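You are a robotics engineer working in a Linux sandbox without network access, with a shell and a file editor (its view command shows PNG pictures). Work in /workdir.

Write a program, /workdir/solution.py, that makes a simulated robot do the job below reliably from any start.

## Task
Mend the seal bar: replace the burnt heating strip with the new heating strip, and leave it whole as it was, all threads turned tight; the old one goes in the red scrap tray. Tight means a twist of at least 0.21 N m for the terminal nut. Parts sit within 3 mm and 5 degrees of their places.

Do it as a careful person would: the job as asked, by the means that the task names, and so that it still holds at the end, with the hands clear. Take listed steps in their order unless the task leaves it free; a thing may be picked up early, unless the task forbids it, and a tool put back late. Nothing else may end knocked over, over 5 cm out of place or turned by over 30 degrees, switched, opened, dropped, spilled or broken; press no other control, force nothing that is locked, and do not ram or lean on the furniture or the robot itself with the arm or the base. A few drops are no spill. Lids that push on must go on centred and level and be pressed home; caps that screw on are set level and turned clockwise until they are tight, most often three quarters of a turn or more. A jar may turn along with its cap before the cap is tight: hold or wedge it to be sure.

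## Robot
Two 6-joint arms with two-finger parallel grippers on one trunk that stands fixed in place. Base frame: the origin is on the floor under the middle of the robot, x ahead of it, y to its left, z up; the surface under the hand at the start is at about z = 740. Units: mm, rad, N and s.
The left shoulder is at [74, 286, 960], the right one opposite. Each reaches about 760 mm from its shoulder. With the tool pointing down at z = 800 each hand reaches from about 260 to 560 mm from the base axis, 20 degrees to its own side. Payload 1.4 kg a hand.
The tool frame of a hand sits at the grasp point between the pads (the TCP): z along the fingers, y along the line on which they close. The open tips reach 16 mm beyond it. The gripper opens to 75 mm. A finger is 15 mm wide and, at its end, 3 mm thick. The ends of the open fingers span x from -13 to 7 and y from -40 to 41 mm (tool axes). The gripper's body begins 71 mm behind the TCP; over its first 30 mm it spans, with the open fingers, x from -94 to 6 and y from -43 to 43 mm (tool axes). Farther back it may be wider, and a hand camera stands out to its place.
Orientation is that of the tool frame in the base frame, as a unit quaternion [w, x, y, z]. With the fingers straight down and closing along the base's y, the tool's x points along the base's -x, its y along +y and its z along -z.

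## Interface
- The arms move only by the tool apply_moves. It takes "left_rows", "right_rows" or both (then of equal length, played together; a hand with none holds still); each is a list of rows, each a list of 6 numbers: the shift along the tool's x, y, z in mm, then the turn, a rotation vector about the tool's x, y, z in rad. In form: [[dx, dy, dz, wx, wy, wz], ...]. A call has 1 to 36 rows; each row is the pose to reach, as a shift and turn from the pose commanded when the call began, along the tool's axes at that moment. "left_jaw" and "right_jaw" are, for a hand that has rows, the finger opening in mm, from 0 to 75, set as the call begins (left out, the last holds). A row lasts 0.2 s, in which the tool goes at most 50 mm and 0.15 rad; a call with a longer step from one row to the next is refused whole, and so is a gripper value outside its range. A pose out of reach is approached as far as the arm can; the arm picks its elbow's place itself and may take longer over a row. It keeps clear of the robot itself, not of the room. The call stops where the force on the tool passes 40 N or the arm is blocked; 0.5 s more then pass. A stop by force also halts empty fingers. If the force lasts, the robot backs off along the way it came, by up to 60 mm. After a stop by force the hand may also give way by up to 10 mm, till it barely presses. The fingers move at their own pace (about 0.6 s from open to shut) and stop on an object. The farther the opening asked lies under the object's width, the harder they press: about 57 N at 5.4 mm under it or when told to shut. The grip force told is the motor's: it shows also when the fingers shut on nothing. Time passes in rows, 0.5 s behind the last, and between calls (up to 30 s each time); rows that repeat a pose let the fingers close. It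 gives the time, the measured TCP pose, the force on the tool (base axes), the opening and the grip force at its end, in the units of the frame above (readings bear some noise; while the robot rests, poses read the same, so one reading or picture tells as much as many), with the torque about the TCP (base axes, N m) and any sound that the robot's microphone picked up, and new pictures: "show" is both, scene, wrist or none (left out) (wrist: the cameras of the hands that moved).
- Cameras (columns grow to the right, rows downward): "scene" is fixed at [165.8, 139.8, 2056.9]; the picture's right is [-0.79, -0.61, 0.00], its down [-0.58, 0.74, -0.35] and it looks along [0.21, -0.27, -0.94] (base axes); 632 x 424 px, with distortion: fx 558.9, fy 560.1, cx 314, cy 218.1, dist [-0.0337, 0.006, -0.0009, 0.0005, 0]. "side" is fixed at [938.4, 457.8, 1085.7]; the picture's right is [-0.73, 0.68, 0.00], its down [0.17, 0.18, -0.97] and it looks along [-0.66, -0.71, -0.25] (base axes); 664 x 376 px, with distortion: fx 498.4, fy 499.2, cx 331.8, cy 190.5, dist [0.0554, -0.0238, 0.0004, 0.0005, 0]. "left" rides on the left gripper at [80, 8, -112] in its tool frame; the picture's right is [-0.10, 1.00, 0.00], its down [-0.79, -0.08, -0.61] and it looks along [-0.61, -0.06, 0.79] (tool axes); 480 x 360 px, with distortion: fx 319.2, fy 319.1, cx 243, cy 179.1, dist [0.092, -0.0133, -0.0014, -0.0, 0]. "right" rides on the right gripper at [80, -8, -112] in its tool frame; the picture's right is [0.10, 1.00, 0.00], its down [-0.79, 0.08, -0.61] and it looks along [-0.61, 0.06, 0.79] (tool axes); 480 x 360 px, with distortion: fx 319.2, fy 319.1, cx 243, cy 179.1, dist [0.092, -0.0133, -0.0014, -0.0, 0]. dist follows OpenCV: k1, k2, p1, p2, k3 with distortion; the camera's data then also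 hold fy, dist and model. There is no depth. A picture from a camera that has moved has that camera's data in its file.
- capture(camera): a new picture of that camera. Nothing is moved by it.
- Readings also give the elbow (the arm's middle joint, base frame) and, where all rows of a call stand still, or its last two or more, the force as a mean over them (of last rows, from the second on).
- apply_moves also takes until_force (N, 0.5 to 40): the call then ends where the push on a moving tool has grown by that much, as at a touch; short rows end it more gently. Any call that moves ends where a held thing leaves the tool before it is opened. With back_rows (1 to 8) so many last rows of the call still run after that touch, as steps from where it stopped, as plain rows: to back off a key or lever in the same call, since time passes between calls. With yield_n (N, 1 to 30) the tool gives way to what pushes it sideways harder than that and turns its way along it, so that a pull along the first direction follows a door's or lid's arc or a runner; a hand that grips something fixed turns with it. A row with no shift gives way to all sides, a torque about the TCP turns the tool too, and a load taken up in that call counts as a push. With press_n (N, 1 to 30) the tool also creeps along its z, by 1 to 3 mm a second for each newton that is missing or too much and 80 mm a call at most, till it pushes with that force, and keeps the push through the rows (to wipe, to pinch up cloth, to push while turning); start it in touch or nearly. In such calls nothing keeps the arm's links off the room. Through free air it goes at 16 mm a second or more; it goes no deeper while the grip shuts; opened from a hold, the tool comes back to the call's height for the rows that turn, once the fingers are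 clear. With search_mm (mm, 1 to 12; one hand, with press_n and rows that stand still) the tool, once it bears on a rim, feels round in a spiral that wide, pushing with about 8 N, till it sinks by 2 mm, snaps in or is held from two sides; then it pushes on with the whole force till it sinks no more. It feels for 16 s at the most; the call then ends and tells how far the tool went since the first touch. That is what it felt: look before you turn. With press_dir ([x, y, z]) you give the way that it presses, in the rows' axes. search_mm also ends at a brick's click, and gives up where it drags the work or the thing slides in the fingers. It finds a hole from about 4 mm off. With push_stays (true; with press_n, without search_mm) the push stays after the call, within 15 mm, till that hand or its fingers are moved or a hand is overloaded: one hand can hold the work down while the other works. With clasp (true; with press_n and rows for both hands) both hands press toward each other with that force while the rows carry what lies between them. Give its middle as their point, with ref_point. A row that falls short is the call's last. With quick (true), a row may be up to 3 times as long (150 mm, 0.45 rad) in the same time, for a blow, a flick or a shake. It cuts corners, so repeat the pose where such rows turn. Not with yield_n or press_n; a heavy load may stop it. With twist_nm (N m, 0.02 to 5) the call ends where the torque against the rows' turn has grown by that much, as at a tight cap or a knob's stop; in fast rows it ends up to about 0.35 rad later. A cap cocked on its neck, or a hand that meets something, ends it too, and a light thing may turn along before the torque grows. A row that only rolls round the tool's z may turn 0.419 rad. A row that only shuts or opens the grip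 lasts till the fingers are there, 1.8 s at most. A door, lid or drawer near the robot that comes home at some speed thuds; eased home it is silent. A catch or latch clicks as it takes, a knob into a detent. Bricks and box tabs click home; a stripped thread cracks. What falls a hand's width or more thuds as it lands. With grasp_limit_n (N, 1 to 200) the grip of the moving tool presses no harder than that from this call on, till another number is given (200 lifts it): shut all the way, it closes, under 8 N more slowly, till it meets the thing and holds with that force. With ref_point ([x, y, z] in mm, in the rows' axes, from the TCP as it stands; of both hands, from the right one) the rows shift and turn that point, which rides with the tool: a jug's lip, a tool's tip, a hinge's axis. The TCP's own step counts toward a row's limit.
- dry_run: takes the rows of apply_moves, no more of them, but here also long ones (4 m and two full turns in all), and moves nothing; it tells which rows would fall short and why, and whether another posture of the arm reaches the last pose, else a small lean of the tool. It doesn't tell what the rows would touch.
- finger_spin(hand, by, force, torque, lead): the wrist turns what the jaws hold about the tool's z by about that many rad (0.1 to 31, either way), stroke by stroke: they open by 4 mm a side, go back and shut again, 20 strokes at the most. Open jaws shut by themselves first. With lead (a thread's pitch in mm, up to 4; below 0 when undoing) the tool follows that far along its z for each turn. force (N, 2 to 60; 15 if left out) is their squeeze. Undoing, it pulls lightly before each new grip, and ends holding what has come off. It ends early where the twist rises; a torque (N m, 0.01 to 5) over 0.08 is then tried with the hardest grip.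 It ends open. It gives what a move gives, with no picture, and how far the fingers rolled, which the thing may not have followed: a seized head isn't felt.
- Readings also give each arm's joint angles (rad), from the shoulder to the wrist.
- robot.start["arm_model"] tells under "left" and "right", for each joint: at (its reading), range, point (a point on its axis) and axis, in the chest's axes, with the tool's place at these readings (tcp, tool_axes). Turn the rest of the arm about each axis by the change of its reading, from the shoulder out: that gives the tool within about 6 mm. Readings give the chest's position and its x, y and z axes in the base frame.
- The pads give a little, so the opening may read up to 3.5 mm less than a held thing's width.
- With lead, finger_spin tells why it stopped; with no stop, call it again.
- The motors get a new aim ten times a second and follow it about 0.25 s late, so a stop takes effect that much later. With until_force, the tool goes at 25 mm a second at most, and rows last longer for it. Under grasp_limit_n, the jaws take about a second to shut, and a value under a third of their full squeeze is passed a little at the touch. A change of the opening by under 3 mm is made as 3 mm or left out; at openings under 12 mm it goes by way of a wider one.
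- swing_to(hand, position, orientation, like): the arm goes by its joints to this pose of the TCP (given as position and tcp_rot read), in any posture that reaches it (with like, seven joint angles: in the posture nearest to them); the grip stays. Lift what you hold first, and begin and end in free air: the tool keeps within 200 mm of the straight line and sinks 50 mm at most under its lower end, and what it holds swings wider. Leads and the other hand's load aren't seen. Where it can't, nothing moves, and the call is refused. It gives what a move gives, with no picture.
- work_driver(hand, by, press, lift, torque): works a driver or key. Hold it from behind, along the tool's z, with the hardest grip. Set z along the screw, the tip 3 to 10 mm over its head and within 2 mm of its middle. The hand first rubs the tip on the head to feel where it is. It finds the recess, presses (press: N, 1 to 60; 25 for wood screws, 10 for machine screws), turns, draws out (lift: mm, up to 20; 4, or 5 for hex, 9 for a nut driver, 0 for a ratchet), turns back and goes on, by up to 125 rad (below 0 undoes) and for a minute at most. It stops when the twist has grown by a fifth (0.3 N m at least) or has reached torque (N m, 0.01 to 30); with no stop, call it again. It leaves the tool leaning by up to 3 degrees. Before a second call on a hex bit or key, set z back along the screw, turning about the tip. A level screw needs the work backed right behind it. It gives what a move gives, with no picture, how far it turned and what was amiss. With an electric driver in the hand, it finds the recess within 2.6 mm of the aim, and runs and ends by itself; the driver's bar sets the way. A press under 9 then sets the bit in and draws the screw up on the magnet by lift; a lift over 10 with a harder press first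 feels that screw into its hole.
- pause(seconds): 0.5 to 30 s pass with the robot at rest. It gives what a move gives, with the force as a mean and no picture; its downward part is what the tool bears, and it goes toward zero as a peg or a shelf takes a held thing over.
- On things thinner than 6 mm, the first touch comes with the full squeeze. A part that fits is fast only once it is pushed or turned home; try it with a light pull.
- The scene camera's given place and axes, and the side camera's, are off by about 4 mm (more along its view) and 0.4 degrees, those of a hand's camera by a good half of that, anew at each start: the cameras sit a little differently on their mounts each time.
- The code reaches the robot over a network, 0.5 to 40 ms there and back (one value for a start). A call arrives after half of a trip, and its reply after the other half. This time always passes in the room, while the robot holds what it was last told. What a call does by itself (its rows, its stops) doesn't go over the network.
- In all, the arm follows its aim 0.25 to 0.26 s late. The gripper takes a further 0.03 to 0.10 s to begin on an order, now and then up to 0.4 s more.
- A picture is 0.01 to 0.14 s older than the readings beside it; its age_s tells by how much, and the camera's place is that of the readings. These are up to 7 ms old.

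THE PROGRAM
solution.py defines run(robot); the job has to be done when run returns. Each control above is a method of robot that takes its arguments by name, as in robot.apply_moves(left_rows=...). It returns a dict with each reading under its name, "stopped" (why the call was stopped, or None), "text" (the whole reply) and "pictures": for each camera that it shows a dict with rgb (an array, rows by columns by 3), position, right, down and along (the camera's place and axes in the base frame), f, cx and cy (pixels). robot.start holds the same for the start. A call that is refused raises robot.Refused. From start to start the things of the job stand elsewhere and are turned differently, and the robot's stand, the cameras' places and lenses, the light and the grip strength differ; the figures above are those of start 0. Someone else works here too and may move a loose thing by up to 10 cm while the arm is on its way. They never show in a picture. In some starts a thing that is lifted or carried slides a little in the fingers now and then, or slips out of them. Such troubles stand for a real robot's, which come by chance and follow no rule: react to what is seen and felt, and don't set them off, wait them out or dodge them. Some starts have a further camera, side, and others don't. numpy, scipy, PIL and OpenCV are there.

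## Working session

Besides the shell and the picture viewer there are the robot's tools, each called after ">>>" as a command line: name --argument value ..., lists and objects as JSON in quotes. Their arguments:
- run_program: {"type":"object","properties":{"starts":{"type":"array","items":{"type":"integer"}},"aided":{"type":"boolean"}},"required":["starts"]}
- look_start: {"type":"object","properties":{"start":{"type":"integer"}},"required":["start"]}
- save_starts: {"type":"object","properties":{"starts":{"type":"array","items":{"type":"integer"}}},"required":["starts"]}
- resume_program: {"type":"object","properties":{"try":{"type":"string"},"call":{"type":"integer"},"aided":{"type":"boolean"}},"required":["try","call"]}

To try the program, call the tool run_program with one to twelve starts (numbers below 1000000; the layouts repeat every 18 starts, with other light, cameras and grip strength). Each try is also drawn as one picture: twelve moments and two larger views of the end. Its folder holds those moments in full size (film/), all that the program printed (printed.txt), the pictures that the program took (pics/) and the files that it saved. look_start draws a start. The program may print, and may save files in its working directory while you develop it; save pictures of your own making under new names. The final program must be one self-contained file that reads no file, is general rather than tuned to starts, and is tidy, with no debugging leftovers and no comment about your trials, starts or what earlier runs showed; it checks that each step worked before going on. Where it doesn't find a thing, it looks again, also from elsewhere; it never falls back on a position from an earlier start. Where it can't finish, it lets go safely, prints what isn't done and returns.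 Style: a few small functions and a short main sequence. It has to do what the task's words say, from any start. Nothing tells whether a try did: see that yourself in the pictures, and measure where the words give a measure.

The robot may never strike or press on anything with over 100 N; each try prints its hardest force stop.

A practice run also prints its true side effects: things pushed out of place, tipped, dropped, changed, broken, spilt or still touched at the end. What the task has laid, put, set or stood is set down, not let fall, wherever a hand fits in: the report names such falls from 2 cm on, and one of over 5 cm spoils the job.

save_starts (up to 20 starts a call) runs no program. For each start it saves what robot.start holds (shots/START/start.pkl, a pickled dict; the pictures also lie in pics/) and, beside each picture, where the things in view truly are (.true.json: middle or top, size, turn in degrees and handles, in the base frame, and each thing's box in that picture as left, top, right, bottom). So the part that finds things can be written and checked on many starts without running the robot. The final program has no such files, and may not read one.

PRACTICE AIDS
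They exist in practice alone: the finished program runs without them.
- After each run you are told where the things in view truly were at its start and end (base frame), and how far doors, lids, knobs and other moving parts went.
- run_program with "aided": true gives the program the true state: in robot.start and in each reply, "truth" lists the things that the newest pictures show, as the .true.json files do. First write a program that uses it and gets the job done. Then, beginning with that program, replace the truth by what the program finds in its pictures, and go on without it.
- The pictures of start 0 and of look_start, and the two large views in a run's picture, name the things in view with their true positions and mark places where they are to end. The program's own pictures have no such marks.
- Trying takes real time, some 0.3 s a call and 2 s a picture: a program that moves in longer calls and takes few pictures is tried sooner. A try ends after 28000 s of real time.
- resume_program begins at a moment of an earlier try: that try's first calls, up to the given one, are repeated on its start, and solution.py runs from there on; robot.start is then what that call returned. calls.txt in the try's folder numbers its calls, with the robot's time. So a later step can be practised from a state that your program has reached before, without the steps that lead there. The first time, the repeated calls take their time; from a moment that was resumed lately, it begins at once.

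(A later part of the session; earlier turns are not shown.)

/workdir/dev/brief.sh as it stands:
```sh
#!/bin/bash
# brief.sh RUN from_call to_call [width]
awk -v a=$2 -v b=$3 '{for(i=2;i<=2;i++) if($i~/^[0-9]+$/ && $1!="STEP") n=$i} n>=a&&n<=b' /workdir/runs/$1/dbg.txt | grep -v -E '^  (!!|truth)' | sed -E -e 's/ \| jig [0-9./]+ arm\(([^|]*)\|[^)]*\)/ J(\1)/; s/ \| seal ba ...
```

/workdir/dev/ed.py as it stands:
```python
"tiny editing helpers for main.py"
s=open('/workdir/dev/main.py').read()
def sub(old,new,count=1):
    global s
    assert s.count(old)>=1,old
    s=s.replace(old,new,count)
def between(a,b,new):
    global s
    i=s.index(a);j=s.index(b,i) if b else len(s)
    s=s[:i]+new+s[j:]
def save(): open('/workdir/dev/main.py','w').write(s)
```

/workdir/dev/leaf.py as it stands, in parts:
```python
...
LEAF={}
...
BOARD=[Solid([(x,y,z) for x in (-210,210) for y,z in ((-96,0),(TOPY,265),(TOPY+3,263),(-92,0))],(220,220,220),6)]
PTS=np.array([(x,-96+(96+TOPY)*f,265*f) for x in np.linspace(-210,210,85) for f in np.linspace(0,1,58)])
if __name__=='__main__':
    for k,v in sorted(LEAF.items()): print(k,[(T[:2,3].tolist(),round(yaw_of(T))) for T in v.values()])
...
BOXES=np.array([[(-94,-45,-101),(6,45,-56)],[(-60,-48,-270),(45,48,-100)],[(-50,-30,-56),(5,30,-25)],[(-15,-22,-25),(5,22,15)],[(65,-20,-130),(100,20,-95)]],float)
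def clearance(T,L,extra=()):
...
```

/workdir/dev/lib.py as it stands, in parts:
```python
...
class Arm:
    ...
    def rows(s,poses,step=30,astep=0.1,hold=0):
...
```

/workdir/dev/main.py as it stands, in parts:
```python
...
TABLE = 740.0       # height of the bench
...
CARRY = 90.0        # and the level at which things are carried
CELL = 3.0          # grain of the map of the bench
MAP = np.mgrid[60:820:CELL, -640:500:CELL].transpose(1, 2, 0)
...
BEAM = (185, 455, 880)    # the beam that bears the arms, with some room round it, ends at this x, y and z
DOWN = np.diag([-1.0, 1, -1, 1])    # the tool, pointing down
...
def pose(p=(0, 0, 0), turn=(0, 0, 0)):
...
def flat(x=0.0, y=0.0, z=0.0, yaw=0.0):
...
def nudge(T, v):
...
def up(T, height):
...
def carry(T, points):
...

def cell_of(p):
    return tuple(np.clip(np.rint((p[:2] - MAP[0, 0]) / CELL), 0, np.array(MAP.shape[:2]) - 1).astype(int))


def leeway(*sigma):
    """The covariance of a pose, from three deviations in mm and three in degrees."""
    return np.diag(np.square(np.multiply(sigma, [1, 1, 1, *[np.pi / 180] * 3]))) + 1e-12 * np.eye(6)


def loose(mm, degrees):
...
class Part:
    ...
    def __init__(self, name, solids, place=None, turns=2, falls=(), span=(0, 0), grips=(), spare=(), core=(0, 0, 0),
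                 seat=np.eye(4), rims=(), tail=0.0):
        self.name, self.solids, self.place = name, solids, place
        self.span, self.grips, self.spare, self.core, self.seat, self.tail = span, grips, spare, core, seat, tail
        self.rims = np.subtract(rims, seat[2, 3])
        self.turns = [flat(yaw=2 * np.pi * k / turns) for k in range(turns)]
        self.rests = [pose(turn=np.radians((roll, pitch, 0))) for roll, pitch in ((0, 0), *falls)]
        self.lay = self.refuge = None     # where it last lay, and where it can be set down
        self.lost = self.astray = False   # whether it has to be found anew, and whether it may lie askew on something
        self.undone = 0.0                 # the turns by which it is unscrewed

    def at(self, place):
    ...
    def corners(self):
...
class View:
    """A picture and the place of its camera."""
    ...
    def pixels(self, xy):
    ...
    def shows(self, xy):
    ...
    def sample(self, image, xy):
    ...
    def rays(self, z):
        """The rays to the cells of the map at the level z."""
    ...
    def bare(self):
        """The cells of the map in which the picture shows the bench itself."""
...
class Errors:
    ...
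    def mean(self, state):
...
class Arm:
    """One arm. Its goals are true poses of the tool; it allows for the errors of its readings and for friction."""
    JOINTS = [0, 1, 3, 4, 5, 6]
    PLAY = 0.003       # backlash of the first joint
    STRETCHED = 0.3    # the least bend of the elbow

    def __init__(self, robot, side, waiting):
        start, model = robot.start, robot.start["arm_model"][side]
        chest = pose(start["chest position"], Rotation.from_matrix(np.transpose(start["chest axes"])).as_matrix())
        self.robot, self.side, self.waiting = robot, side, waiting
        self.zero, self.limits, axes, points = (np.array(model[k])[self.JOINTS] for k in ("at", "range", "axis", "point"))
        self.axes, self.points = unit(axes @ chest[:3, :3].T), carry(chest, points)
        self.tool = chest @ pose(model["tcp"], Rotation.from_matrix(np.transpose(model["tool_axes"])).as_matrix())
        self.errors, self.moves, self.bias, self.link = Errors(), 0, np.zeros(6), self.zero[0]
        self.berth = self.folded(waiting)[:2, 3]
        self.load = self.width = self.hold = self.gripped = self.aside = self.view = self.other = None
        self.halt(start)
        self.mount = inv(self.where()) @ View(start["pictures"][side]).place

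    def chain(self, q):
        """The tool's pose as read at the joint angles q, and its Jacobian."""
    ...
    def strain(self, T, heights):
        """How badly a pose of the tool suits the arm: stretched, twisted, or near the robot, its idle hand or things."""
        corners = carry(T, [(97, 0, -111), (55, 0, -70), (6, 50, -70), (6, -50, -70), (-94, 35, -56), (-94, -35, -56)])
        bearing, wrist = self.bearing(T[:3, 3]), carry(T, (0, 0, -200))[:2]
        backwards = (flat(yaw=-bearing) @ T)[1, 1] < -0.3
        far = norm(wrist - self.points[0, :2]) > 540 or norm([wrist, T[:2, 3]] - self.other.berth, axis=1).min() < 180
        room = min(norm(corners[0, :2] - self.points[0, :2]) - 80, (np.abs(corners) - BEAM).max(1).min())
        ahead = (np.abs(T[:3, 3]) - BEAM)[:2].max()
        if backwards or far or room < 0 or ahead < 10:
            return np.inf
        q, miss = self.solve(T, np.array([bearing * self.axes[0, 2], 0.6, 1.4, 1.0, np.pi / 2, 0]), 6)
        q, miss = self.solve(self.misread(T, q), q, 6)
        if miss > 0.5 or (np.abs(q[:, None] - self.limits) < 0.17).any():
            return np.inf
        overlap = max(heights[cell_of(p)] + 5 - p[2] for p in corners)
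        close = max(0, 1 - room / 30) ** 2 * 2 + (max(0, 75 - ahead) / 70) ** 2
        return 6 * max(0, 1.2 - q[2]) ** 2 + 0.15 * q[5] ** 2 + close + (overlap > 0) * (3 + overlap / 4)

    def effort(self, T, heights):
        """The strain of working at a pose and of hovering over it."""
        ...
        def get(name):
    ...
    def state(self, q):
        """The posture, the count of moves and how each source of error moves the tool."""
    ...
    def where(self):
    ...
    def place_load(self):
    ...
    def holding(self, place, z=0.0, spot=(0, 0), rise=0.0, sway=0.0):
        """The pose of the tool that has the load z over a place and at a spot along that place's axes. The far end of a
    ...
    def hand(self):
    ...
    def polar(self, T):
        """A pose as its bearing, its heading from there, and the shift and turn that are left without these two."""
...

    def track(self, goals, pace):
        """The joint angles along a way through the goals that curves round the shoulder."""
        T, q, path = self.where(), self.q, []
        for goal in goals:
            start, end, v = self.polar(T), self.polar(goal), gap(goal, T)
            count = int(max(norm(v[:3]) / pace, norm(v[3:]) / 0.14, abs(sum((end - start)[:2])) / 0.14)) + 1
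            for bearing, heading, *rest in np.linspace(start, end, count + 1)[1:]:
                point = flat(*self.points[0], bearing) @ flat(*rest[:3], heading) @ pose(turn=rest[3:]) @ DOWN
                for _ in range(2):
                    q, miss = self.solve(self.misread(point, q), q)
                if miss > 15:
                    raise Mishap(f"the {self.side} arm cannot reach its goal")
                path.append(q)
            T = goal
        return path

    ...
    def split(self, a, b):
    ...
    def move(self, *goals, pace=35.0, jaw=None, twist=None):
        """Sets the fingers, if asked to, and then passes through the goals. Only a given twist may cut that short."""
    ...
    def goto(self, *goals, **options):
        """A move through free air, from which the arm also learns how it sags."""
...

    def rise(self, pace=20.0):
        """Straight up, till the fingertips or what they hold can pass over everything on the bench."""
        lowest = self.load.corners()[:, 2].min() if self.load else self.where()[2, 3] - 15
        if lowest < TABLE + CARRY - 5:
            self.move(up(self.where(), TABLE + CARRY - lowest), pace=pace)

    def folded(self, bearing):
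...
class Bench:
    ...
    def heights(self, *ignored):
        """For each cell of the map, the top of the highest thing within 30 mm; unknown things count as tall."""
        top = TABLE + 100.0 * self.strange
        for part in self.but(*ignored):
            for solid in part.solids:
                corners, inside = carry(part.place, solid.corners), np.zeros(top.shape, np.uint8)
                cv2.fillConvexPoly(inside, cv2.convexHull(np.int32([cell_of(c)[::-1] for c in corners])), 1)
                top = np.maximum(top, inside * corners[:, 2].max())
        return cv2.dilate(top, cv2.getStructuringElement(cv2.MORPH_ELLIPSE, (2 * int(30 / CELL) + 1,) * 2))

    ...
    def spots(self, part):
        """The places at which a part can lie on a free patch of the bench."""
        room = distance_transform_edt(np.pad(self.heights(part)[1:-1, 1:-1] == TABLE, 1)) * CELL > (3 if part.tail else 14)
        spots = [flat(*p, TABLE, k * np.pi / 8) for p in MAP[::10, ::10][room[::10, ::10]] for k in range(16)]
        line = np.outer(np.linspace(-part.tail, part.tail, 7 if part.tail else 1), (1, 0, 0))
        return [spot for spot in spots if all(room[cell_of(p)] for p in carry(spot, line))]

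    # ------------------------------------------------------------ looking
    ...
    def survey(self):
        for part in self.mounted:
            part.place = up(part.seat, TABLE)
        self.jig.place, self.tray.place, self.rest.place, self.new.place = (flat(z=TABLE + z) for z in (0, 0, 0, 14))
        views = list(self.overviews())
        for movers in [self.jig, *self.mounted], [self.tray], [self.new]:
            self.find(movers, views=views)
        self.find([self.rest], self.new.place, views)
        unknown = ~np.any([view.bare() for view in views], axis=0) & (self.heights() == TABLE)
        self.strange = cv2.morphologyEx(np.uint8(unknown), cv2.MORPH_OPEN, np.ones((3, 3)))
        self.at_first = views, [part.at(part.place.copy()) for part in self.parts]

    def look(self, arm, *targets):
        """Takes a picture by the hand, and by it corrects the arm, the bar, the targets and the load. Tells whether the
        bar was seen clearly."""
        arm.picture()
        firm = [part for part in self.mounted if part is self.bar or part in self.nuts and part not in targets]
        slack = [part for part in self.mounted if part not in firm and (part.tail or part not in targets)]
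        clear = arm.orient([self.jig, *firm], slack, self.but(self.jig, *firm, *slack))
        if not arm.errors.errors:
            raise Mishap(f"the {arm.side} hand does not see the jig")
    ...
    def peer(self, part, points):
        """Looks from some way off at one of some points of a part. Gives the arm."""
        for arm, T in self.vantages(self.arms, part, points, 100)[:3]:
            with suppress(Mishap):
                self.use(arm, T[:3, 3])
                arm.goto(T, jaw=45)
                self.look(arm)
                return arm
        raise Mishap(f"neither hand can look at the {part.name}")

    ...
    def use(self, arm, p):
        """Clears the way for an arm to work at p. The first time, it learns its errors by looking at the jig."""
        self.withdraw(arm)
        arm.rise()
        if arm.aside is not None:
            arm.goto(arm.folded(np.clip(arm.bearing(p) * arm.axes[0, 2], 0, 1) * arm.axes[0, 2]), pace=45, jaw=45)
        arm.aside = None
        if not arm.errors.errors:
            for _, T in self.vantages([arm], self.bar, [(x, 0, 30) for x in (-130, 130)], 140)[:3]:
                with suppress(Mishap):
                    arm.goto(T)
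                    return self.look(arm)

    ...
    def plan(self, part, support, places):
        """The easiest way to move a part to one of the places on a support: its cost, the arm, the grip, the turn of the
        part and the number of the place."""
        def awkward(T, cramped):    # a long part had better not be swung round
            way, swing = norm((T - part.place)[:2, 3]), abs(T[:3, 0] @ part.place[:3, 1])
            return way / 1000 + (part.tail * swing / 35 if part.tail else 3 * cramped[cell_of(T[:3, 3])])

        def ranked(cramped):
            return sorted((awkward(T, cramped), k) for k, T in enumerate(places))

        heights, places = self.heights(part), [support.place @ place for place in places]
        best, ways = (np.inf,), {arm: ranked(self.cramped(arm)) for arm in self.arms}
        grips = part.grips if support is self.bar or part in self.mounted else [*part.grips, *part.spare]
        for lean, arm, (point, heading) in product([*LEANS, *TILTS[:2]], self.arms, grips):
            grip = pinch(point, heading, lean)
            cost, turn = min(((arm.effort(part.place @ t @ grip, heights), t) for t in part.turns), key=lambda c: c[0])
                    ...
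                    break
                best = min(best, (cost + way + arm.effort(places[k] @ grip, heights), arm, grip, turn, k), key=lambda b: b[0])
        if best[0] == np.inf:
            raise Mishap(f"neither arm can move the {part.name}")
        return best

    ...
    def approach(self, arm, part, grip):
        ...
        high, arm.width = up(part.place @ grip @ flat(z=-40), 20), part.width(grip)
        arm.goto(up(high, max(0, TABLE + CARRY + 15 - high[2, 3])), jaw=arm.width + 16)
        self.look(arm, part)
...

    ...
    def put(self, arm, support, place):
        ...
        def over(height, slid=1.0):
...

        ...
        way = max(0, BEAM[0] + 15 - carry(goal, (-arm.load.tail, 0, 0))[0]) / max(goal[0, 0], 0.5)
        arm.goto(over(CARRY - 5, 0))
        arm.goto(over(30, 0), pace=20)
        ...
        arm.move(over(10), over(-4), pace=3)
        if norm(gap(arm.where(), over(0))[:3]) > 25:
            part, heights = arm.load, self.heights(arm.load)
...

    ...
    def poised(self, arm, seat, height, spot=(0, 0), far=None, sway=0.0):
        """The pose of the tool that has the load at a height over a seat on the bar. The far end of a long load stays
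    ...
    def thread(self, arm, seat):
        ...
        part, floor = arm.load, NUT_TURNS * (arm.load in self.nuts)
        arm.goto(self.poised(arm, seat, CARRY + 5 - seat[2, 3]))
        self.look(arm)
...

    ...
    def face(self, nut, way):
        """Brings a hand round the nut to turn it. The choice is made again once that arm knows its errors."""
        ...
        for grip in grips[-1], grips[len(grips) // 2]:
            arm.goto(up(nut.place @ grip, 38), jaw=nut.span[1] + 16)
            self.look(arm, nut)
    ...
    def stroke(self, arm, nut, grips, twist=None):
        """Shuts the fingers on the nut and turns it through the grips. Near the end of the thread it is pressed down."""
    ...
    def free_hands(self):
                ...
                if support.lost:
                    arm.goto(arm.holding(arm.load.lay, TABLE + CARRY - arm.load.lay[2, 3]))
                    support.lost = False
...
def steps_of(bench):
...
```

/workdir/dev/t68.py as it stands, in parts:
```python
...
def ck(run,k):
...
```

```bash
cd /workdir/dev; cp main.py main_053.py; cat > e1.py <<'X'
from ed import *
sub('''def cell_of(p):
    return tuple(np.clip(np.rint((p[:2] - MAP[0, 0]) / CELL), 0, np.array(MAP.shape[:2]) - 1).astype(int))
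''','''def cell_of(p):
    cells = np.clip(np.rint((p[..., :2] - MAP[0, 0]) / CELL), 0, np.array(MAP.shape[:2]) - 1).astype(int)
    return cells[..., 0], cells[..., 1]


def depth_in(area):
    """How far each cell of the map lies inside an area; negative outside."""
    return CELL * (distance_transform_edt(area) - distance_transform_edt(~area))
''')
sub('''        self.rims = np.subtract(rims, seat[2, 3])
''','''        self.rims = np.subtract(rims, seat[2, 3])
        self.spine = np.outer(np.linspace(-tail, tail, 7 if tail else 1), (1, 0, 0))
''')
sub('''    STRETCHED = 0.3    # the least bend of the elbow
''','''    STRETCHED = 0.3    # the least bend of the elbow
    HULL = [(97, 0, -111), (55, 0, -70), (6, 50, -70), (6, -50, -70), (-94, 35, -56), (-94, -35, -56), (0, 0, -260)]
''')
sub('''        self.berth = self.folded(waiting)[:2, 3]
''','''        self.berth, self.hazards = self.folded(waiting)[:2, 3], np.zeros(MAP.shape[:2])
''')
sub('''        corners = carry(T, [(97, 0, -111), (55, 0, -70), (6, 50, -70), (6, -50, -70), (-94, 35, -56), (-94, -35, -56)])
        bearing, wrist = self.bearing(T[:3, 3]), carry(T, (0, 0, -200))[:2]
''','''        corners, bearing, wrist = carry(T, self.HULL), self.bearing(T[:3, 3]), carry(T, (0, 0, -200))[:2]
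''')
sub('''        overlap = max(heights[cell_of(p)] + 5 - p[2] for p in corners)
        close = max(0, 1 - room / 30) ** 2 * 2 + (max(0, 75 - ahead) / 70) ** 2
''','''        overlap = (heights[cell_of(corners)] + 5 - corners[:, 2]).max()
        close = max(0, 1 - room / 30) ** 2 * 2 + (max(0, 75 - ahead) / 70) ** 2 + 2 * self.hazards[cell_of(corners)].max()
''')
sub('''    def track(self, goals, pace):
''','''    def poses(self, rows):
        """The poses whose polar forms are the rows."""
        bearing, heading = (Rotation.from_rotvec(rows[:, [k]] * (0, 0, 1)) for k in (0, 1))
        T = np.tile(np.eye(4), (len(rows), 1, 1))
        T[:, :3, :3] = (bearing * heading * Rotation.from_rotvec(rows[:, 5:])).as_matrix()
        T[:, :3, 3] = self.points[0] + bearing.apply(rows[:, 2:5])
        return T @ DOWN

    def route(self, start, goal, spine=((0, 0, 0),)):
        """The cost of the best way between two poses, and the poses that it leads through. To get past things that may be
        tall, the hand is drawn towards the shoulder. A long load, given by points along it, stays level and off the robot."""
        ends, best = np.array([self.polar(start), self.polar(goal)]), (np.inf, [])
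        inner = ends * np.repeat([1, len(spine) > 1], [5, 3])
        inner[:, 2], inner[:, 4] = 190 + 150 * norm(inner[:, 5:], axis=1), TABLE + 160 - self.points[0, 2]
        for share in np.linspace(0, 1, 6):
            if share < best[0]:
                via = ends + share * (inner - ends)
                way = self.poses(np.concatenate(np.linspace([ends[0], *via], [*via, ends[1]], 16, axis=1)))
                points = np.r_[self.HULL, spine] @ way[:, :3, :3].transpose(0, 2, 1) + way[:, None, :3, 3]
                danger = self.hazards[cell_of(points)]
                danger[:, len(self.HULL):] += 10 * (np.abs(points[:, len(self.HULL):]) + 25 < BEAM)[..., :2].all(2)
                cost = share + (danger[1:] * norm(np.diff(points, axis=0), axis=2)).max(1).sum() / 15
                best = min(best, (cost, self.poses(via) if share else []), key=lambda option: option[0])
        return best

    def track(self, goals, pace):
''')
sub('''            for bearing, heading, *rest in np.linspace(start, end, count + 1)[1:]:
                point = flat(*self.points[0], bearing) @ flat(*rest[:3], heading) @ pose(turn=rest[3:]) @ DOWN
''','''            for point in self.poses(np.linspace(start, end, count + 1)[1:]):
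''')
sub('''    def rise(self, pace=20.0):
''','''    def travel(self, goal, **options):
        """A move over the bench that keeps clear of what may be tall."""
        load = [carry(self.hold, self.load.spine)] if self.load else []
        self.goto(*self.route(self.where(), goal, *load)[1], goal, **options)

    def rise(self, pace=20.0):
''')
sub("np.int32([cell_of(c)[::-1] for c in corners])","np.int32(np.column_stack(cell_of(corners)[::-1]))")
sub('''        line = np.outer(np.linspace(-part.tail, part.tail, 7 if part.tail else 1), (1, 0, 0))
        return [spot for spot in spots if all(room[cell_of(p)] for p in carry(spot, line))]
''','''        return [spot for spot in spots if room[cell_of(carry(spot, part.spine))].all()]
''')
sub('''        unknown = ~np.any([view.bare() for view in views], axis=0) & (self.heights() == TABLE)
        self.strange = cv2.morphologyEx(np.uint8(unknown), cv2.MORPH_OPEN, np.ones((3, 3)))
        self.at_first = views, [part.at(part.place.copy()) for part in self.parts]
''','''        self.at_first = views, [part.at(part.place.copy()) for part in self.parts]
        self.chart(np.any([view.bare() for view in views], axis=0))

    def chart(self, bare):
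        """Maps what is neither bare bench nor a known part. Where that is wide and not in front of the bench, it may be tall."""
        self.strange = cv2.morphologyEx(np.uint8(~bare & (self.heights() == TABLE)), cv2.MORPH_OPEN, np.ones((3, 3))) > 0
        tall = depth_in(self.strange & np.maximum.accumulate(depth_in(bare) > 10)) > 15
        for arm in self.arms:
            arm.hazards = np.maximum((depth_in(tall) + 55) / 40, 0) ** 2
''')
sub("                arm.goto(T, jaw=45)","                arm.travel(T, jaw=45)")
sub("                    arm.goto(T)\n","                    arm.travel(T)\n")
sub('''                best = min(best, (cost + way + arm.effort(places[k] @ grip, heights), arm, grip, turn, k), key=lambda b: b[0])
''','''                total = cost + way + arm.effort(places[k] @ grip, heights)
                if total < best[0]:
                    total += arm.route(part.place @ turn @ grip, places[k] @ grip, carry(inv(grip), part.spine))[0]
                best = min(best, (total, arm, grip, turn, k), key=lambda option: option[0])
''')
sub("        arm.goto(up(high, max(","        arm.travel(up(high, max(")
sub("        arm.goto(over(CARRY - 5, 0))","        arm.travel(over(CARRY - 5, 0))")
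sub("        arm.goto(self.poised(arm, seat, CARRY + 5","        arm.travel(self.poised(arm, seat, CARRY + 5")
sub("            arm.goto(up(nut.place @ grip, 38)","            arm.travel(up(nut.place @ grip, 38)")
sub("arm.goto(arm.holding(arm.load.lay","arm.travel(arm.holding(arm.load.lay")
sub("over(0))[:3]) > 25:","over(0))[:3]) > 45:")
save()
X
python e1.py; cat > t82.py <<'X'
from leaf import *
from t68 import ck
import os
def fresh(run):
    B=ck(run,1);B.strange=0*B.strange;B.chart(np.any([v.bare() for v in B.at_first[0]],axis=0));return B
def leaf(run): return list(LEAF[int(run.split('start')[1])%18].values())[1 if int(run.split('start')[1])%18==6 else 0]
if __name__=='__main__':
    ims=[]
    for d in sorted(sum((glob.glob('/workdir/runs/%s*'%a) for a in sys.argv[1:]),[])):
        run=os.path.basename(d);B=fresh(run);v=B.at_first[0][0]
        im=np.uint8(v.sample(v.rgb,v.rays(TABLE)))[...,::-1].copy();h=B.arms[0].hazards
        im[B.strange]=im[B.strange]*0.6+(90,0,0);im[h>1]=im[h>1]*0.6+(0,0,100);im[(h>0)&(h<0.02)]=(0,255,255)
        im[cell_of(carry(leaf(run),BOARD[0].edges[:,0]))]=(255,255,255)
        im=im[::-1,::-1].copy();cv2.putText(im,run[9:],(3,14),0,0.5,(0,255,255));ims.append(im)
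    ims+=[ims[0]*0]*(-len(ims)%4)
    cv2.imwrite('/workdir/view/haz.png',np.vstack([np.hstack(ims[k:k+4]) for k in range(0,len(ims),4)]))
X
python t82.py 053
```

```text
(no output)
```

View /workdir/view/haz.png

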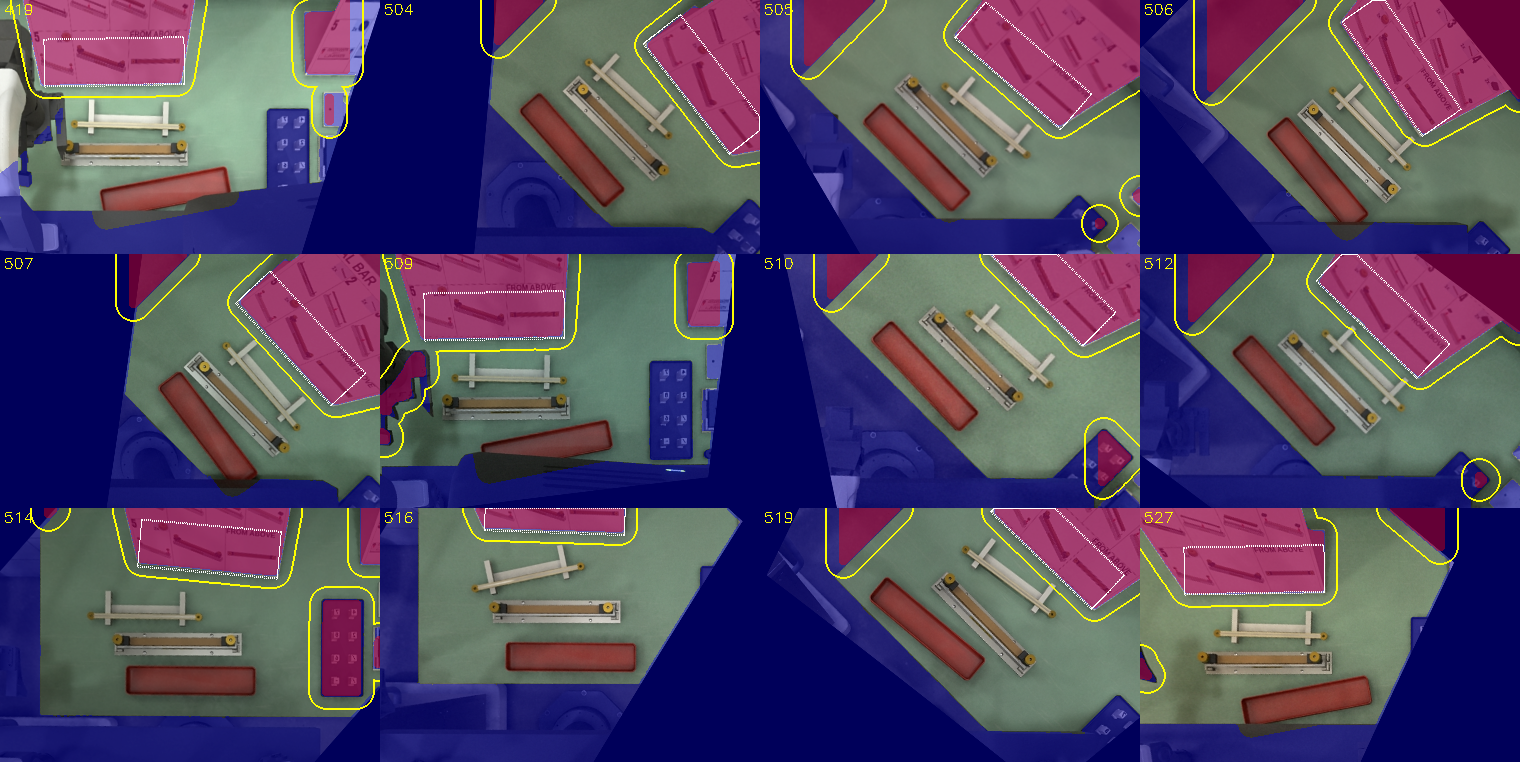

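```bash
cd /workdir/dev; cat > dry.py <<'X'
"""kinematic dry run; usage dry.py seed run-globs"""
import sys,pickle,glob,os,time
sys.path.insert(0,'/workdir/dev')
import importlib.util
import leaf as LF, t68, t82
import numpy as np
from multiprocessing import Pool
import main
spec=importlib.util.spec_from_file_location('pure','/workdir/dev/main.py');pure=importlib.util.module_from_spec(spec);spec.loader.exec_module(pure)
from main import *
def sim(arg):
    run,seed=arg
    B=t82.fresh(run);L=t82.leaf(run);rng=np.random.default_rng(seed);t0=time.time()
    old=t68.ck(run,9) or t68.ck(run,3)
    for A,O in zip(B.arms,old.arms): A.errors=O.errors;A.__class__=pure.Arm
    B.__class__=pure.Bench
    res={};info=[];S=dict(k=0)
    def send(A,aims,**o):
        for a,b in zip([A.q]+aims,aims):
            if np.abs(a-b).max()<0.02 and b is not aims[-1]: continue
            T=A.chain(b)[0];T=nudge(T,A.errors.mean(A.state(b)));ex=[]
            if A.load:
                c=np.concatenate([s.corners for s in A.load.solids]);ex=[(T@A.hold,[(c.min(0),c.max(0))])]
            res[S['k']]=min(res.get(S['k'],200),LF.clearance(T,L,ex))
        A.aim=A.q=aims[-1];A.opening=A.width or 40;A.place_load()
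    P=pure.Bench;pure.Arm.send=send;pure.Arm.led=lambda A,p:p
    P.look=lambda *a:True;P.descend=lambda B,A,seat,floor:A.move(B.poised(A,seat,floor,far=0));P.centre=lambda *a:None
    P.check_far_end=lambda B,part:B.peer(part,[(part.tail-10,0,0)]);P.find=lambda *a:None
    def turn(B,nut,way):
        A,g=B.face(nut,way);B.stroke(A,nut,g);info.append('%s%.0f/%d'%(A.side[0],np.degrees(np.arccos(-g[0][2,2])),len(g)))
    P.unscrew=lambda B,nut,t:turn(B,nut,1);P.tighten=lambda B,nut,c:turn(B,nut,-1)
    if not hasattr(P,'plan0'): P.plan0=P.plan;P.take0=P.take;pure.Arm.travel0=pure.Arm.travel
    def plan(B,*a):
        S['plan']=r=B.plan0(*a);S['to']=a[1].place@a[2][r[4]] if a[1] is B.top else None;return r
    def take(B,A,part,g):
        info.append('%s%.0f:%.1f'%(A.side[0],np.degrees(np.arcsin(-g[2,0])),S['plan'][0])+('(%d,%d)'%tuple(S['to'][:2,3]) if S['to'] is not None else ''));B.take0(A,part,g)
    def travel(A,goal,**o):
        c,via=A.route(A.where(),goal,*([carry(A.hold,A.load.spine)] if A.load else []))
        if len(via): info.append('^' if A.load else '~')
        A.travel0(goal,**o)
    P.plan,P.take,pure.Arm.travel=plan,take,travel
    for k,(name,step,*parts) in enumerate(pure.steps_of(B)):
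        S['k']=k
        if not k: continue
        if seed and k in (7,8,9,10,11,13):
            part=parts[0];free=B.heights(part)==TABLE
            for t in range(100 if not part.tail or part.place[2,3]<745 else 0):
                a=rng.uniform(0,6.3);d=rng.uniform(50,100);Q=flat(d*np.cos(a),d*np.sin(a))@part.place@flat(yaw=rng.uniform(-.4,.4))
                if free[cell_of(carry(Q,part.spine))].all(): part.place=Q;info.append('@%d,%d'%tuple(Q[:2,3]));break
        if seed and k==7: info.clear()
        try: step(*parts)
        except pure.Mishap as e: info.append('X%d %s'%(k,e));break
    return 'L%2d %s %2.0fs min %3d (s%d) %s'%(int(run.split('start')[1])%18,run[9:],time.time()-t0,min(res.values()),min(res,key=res.get),' '.join(info))
if __name__=='__main__':
    runs=[os.path.basename(d) for a in sys.argv[2:] for d in sorted(glob.glob('/workdir/runs/%s'%a)) if len(glob.glob(d+'/ck_*'))>2]
    if len(sys.argv)==2:
        by={}
        for d in sorted(glob.glob('/workdir/runs/04[478]_*')+glob.glob('/workdir/runs/05*')):
            if len(glob.glob(d+'/ck_*'))>=9: by[int(d.split('start')[1])%18]=os.path.basename(d)
        runs=[by[k] for k in sorted(by)]
    with Pool(2) as p:
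        for o in p.imap(sim,[(r,int(sys.argv[1])) for r in runs]): print(o,flush=True)
X
export OMP_NUM_THREADS=1 OPENBLAS_NUM_THREADS=1; timeout 575 python dry.py 0
```

```text
L 0 504 13s min  51 (s5) r38/19 r30:1.1(360,-400) r0/19 r0:0.7(300,-430) r45:1.9(360,-460) ~ r0:1.2(270,-490) r0:10.1(559,-274) r0:0.6 r0:0.5 r0:4.4 r45:1.8 r0:0.9 ~ r30:1.4 r38/19 r0:0.6 ~ r0/19
L 1 505 17s min  57 (s3) l38/17 l30:1.2(540,170) r0/19 r0:0.8(300,-250) r45:1.8(390,-340) r12:0.9(330,-370) r22:6.1(493,-205) r0:0.2 r0:0.6 r0:0.8 r45:3.2 r12:0.6 ~ l30:1.7 l38/17 r0:0.5 r0/19
L 2 506 25s min  35 (s5) r22/19 l22:1.0(510,80) r0/19 r0:1.2(270,-430) r22:1.8(330,-490) ~ ^ r0:1.2(300,-370) ~ r0:10.6(300,-580) ^ r0:0.5 ~ r0:0.7 r0:5.1 ~ ^ r22:1.9 ~ ^ r0:1.7 ~ l22:1.1 r22/19 r0:1.6 ~ r0/19
L 3 507 15s min  48 (s5) r22/19 r30:1.3(510,-10) r0/19 r0:1.2(270,-460) r30:1.9(480,50) ~ r0:1.6(240,-520) ^ r0:10.2(458,-318) ~ r0:0.7 r0:1.0 r0:4.6 r30:0.7 r0:2.2 ~ ^ r30:0.6 r22/19 r0:1.7 ~ r0/19
L 4 40 18s min  67 (s2) r22/19 l22:0.7(420,50) r0/19 r0:1.4(300,-340) r22:1.5(360,-340) ~ r0:1.2(300,-400) r0:6.0(474,-206) r0:52.9 r0:0.7 r0:0.4 r22:1.2 r0:1.8 ~ r22:0.7 r22/19 r0:1.6 ~ r0/19
L 5 527 15s min  47 (s4) r0/19 r0:0.2(390,-130) l0/19 l0:0.4(390,350) r12:0.5(450,-130) l0:1.1(450,350) r30:6.0(483,97) l12:1.6 r12:0.6 r30:0.9 r12:0.4 l0:1.0 r0:0.3 r0/19 l0:0.4 l0/19
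L 6 420 11s min  86 (s1) r45/10 r45:1.6(450,-430) r0/19 r0:0.6(360,-340) r45:2.2(390,-430) r0:0.9(300,-220) r22:5.8(566,-279) r12:9.1 r0:0.5 r0:0.6 r45:3.6 r0:0.3 r45:3.4 r45/9 r0:0.2 r0/19
L 7 5605 18s min  46 (s13) r22/19 r22:1.4(330,-370) r0/19 r0:0.9(300,-430) r22:2.0(300,-490) ~ ^ r0:1.3(270,-370) r12:5.8(459,-228) r0:0.8 r0:0.3 r0:0.3 r22:1.9 ~ ^ r0:1.4 ~ r30:1.5 ^ r22/19 r0:1.5 ~ r0/19
L 8 512 25s min  32 (s5) l45/17 l38:2.0(600,110) r0/19 r12:0.8(330,-340) r38:2.0(300,-280) ~ r22:0.9(330,-400) r30:6.7(501,-201) r12:0.4 r0:0.2 r30:1.4 ~ r38:3.2 r22:0.7 ~ l38:1.8 l45/17 r12:0.6 r0/19
L 9 64017 14s min  24 (s5) r12/19 r12:0.8(330,-370) r0/19 r0:0.6(330,-430) r12:1.2(330,-490) ~ ^ r0:1.0(270,-430) r12:13.8(538,-291) r0:0.8 r0:0.5 r12:7.8 ~ r12:1.1 ~ ^ r0:1.6 ~ r12:0.6 r12/19 r0:1.5 ~ r0/19
L10 514 14s min  61 (s3) r0/19 r0:0.2(420,-280) l0/19 l0:0.2(420,200) r0:0.7(480,-280) l0:0.6(360,200) l22:6.0(539,59) l12:0.4 l0:0.6 l12:1.0 r0:0.5 l0:0.4 r0:0.2 r0/19 l0:0.2 l0/19
L11 425 15s min  38 (s5) l45/19 l30:1.0(480,110) r0/19 r0:0.7(330,-280) r45:2.3(330,-340) ^ r0:1.3(270,-250) r12:10.9(527,-159) r0:2.0 r0:0.3 r12:5.5 ~ r45:3.5 ^ r0:0.5 l30:1.7 l45/19 r0:0.5 r0/19
L12 516 14s min  85 (s5) r12/19 r12:0.6(510,-280) l12/19 l12:0.4(450,200) r22:1.4(570,-280) l12:0.9(510,230) l12:10.1(510,290) l30:1.0 l38:2.3 l12:4.9 r22:1.0 l12:0.9 r12:0.4 r12/19 l12:0.6 l22/19
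L13 7807 13s min  43 (s5) r38/17 r30:1.1(360,-370) r0/19 r0:0.8(300,-400) r30:1.7(300,-340) ~ r12:1.0(300,-460) r22:5.7(527,-224) r0:0.5 r0:0.4 r0:0.4 r30:2.3 r12:0.7 ~ r30:2.1 r38/17 r0:0.5 ~ r0/19
L14 428 13s min  35 (s5) l45/19 l30:1.1(540,140) r0/19 r0:0.3(390,-250) r38:1.2(450,-250) r0:0.5(360,-310) r22:5.9(577,-138) r0:0.6 r0:0.7 r0:0.7 r38:2.7 r0:0.4 l30:1.7 l45/19 r0:0.4 r0/19
L15 519 11s min  17 (s5) r45/15 r38:0.9(510,-250) r0/19 r0:0.1(420,-340) r38:1.0(390,-400) r0:0.5(360,-460) r22:6.2(450,-520) r12:0.7 ~ r12:1.1 r0:0.9 ~ r38:2.3 r0:0.4 r38:2.2 r45/15 r0:0.3 r0/19
L16 8908 13s min  51 (s5) r12/19 r12:1.1(330,-370) r0/19 r0:1.3(270,-400) r30:1.6(570,-70) ~ r0:1.7(270,-460) r0:6.4(514,-257) r0:0.3 r0:0.9 r0:0.9 r30:0.6 r0:1.9 ~ r12:0.9 ^ r12/19 r0:1.5 ~ r0/19
L17 143 21s min  53 (s5) r22/19 l22:1.2(510,80) r0/19 r0:0.8(270,-490) r22:1.6(330,-400) ~ ^ r0:1.1(330,-490) ^ r0:5.9(441,-251) ~ r0:0.4 r0:0.5 r0:0.4 r22:1.6 ~ ^ r0:1.9 ~ ^ r38:1.1 r22/19 r0:1.5 ~ r0/19
```

```bash
cd /workdir/dev; cat > t83.py <<'X'
from leaf import *
ims=[]
def show(pic,T):
    v=View(pic);S=4;im=cv2.resize(pic['rgb'][...,::-1],None,fx=S,fy=S,interpolation=cv2.INTER_CUBIC);im=np.uint8(255*(im/255.)**0.6)
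    for lo,hi in BOXES:
        c=carry(inv(v.place)@T,box(*zip(lo,hi),(0,0,0),4).edges[:,0])
        for p in v.pixels(c[:,:2]/c[:,2:]): cv2.circle(im,tuple(np.int32(p*S+1.5).tolist()),1,(0,0,255),-1)
    c=carry(inv(v.place)@T,(0,0,-120));p=v.pixels(c[:2]/c[2])*S;r=int(210/c[2]*v.f*S)
    if not v.shows(c[:2]/c[2]): return
    ims.append(cv2.resize(cv2.getRectSubPix(im,(2*r,2*r),tuple(p.tolist())),(400,400),interpolation=cv2.INTER_AREA))
for s in range(18):
    st=pickle.load(open(f'/workdir/shots/{s}/start.pkl','rb'))
    if 'side' in st['pictures']:
        for side in ('left','right'): show(st['pictures']['side'],pose(st[side+'_position'],Rotation.from_quat(np.roll(st[side+'_tcp_rot'],-1)).as_matrix()))
ims=ims[:8]
cv2.imwrite('/workdir/view/hand.png',np.vstack([np.hstack(ims[:4]),np.hstack(ims[4:8])]))
X
python t83.py; ./brief.sh 052_start425 178 214 150 | grep -v "^ look" | head -24
```

```text
STEP 4 take off a clamp n=178 t=0
 plan 1.1s cost 1.1 right lean 0 grip [ 0.8 0. 16.7] to [ 330. -430. 740.] -45
 move 184 r (0.7 0.0 0.5|0.1 -0.1 -0.3) F [-1.3 -0.7 1.2] M 0.03 jaw 42.3
 move 185 r F [-0.1 0.1 3.2] M -0.04 jaw 25.2
 move 186 r (-0.1 0.6 -0.5|0.2 -0.2 0.2) F [ 1.4 -0.2 -2.8] M -0.06 jaw 25.2
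 move 192 r (0.4 0.0 4.4|0.1 0.2 -0) F [0.9 0.1 3.9] M 0.00 jaw 25.2
STEP 5 take off the cover n=195 t=0
 plan 0.6s cost 9.2 right lean 12 grip [-123. 0. 18.4] to [ 270. -370. 740.] -90
 move 201 r (-1.4 -0.1 0.5|0.0 -0.1 -0.1) F [-0.2 0. 1.2] M -0.01 jaw 38.2
 move 202 r F [-0.6 -0.4 1.7] M 0.02 jaw 20.9
 move 203 r (-2.1 -0.9 -2.0|-0.2 0.5 0) F [-0.6 0.2 -3.3] M 0.00 jaw 20.9
 move 209 r (-0.3 0.4 3.8|0.0 -0.0 0) F [-3.1 -0.9 10. ] M 0.00 jaw 21.1
STEP 6 scrap the burnt strip n=212 t=0
 plan 0.9s cost 2.0 right lean 0 grip [-41.2 0. 10.2] to [281.1 -25.3 745. ] 48
```

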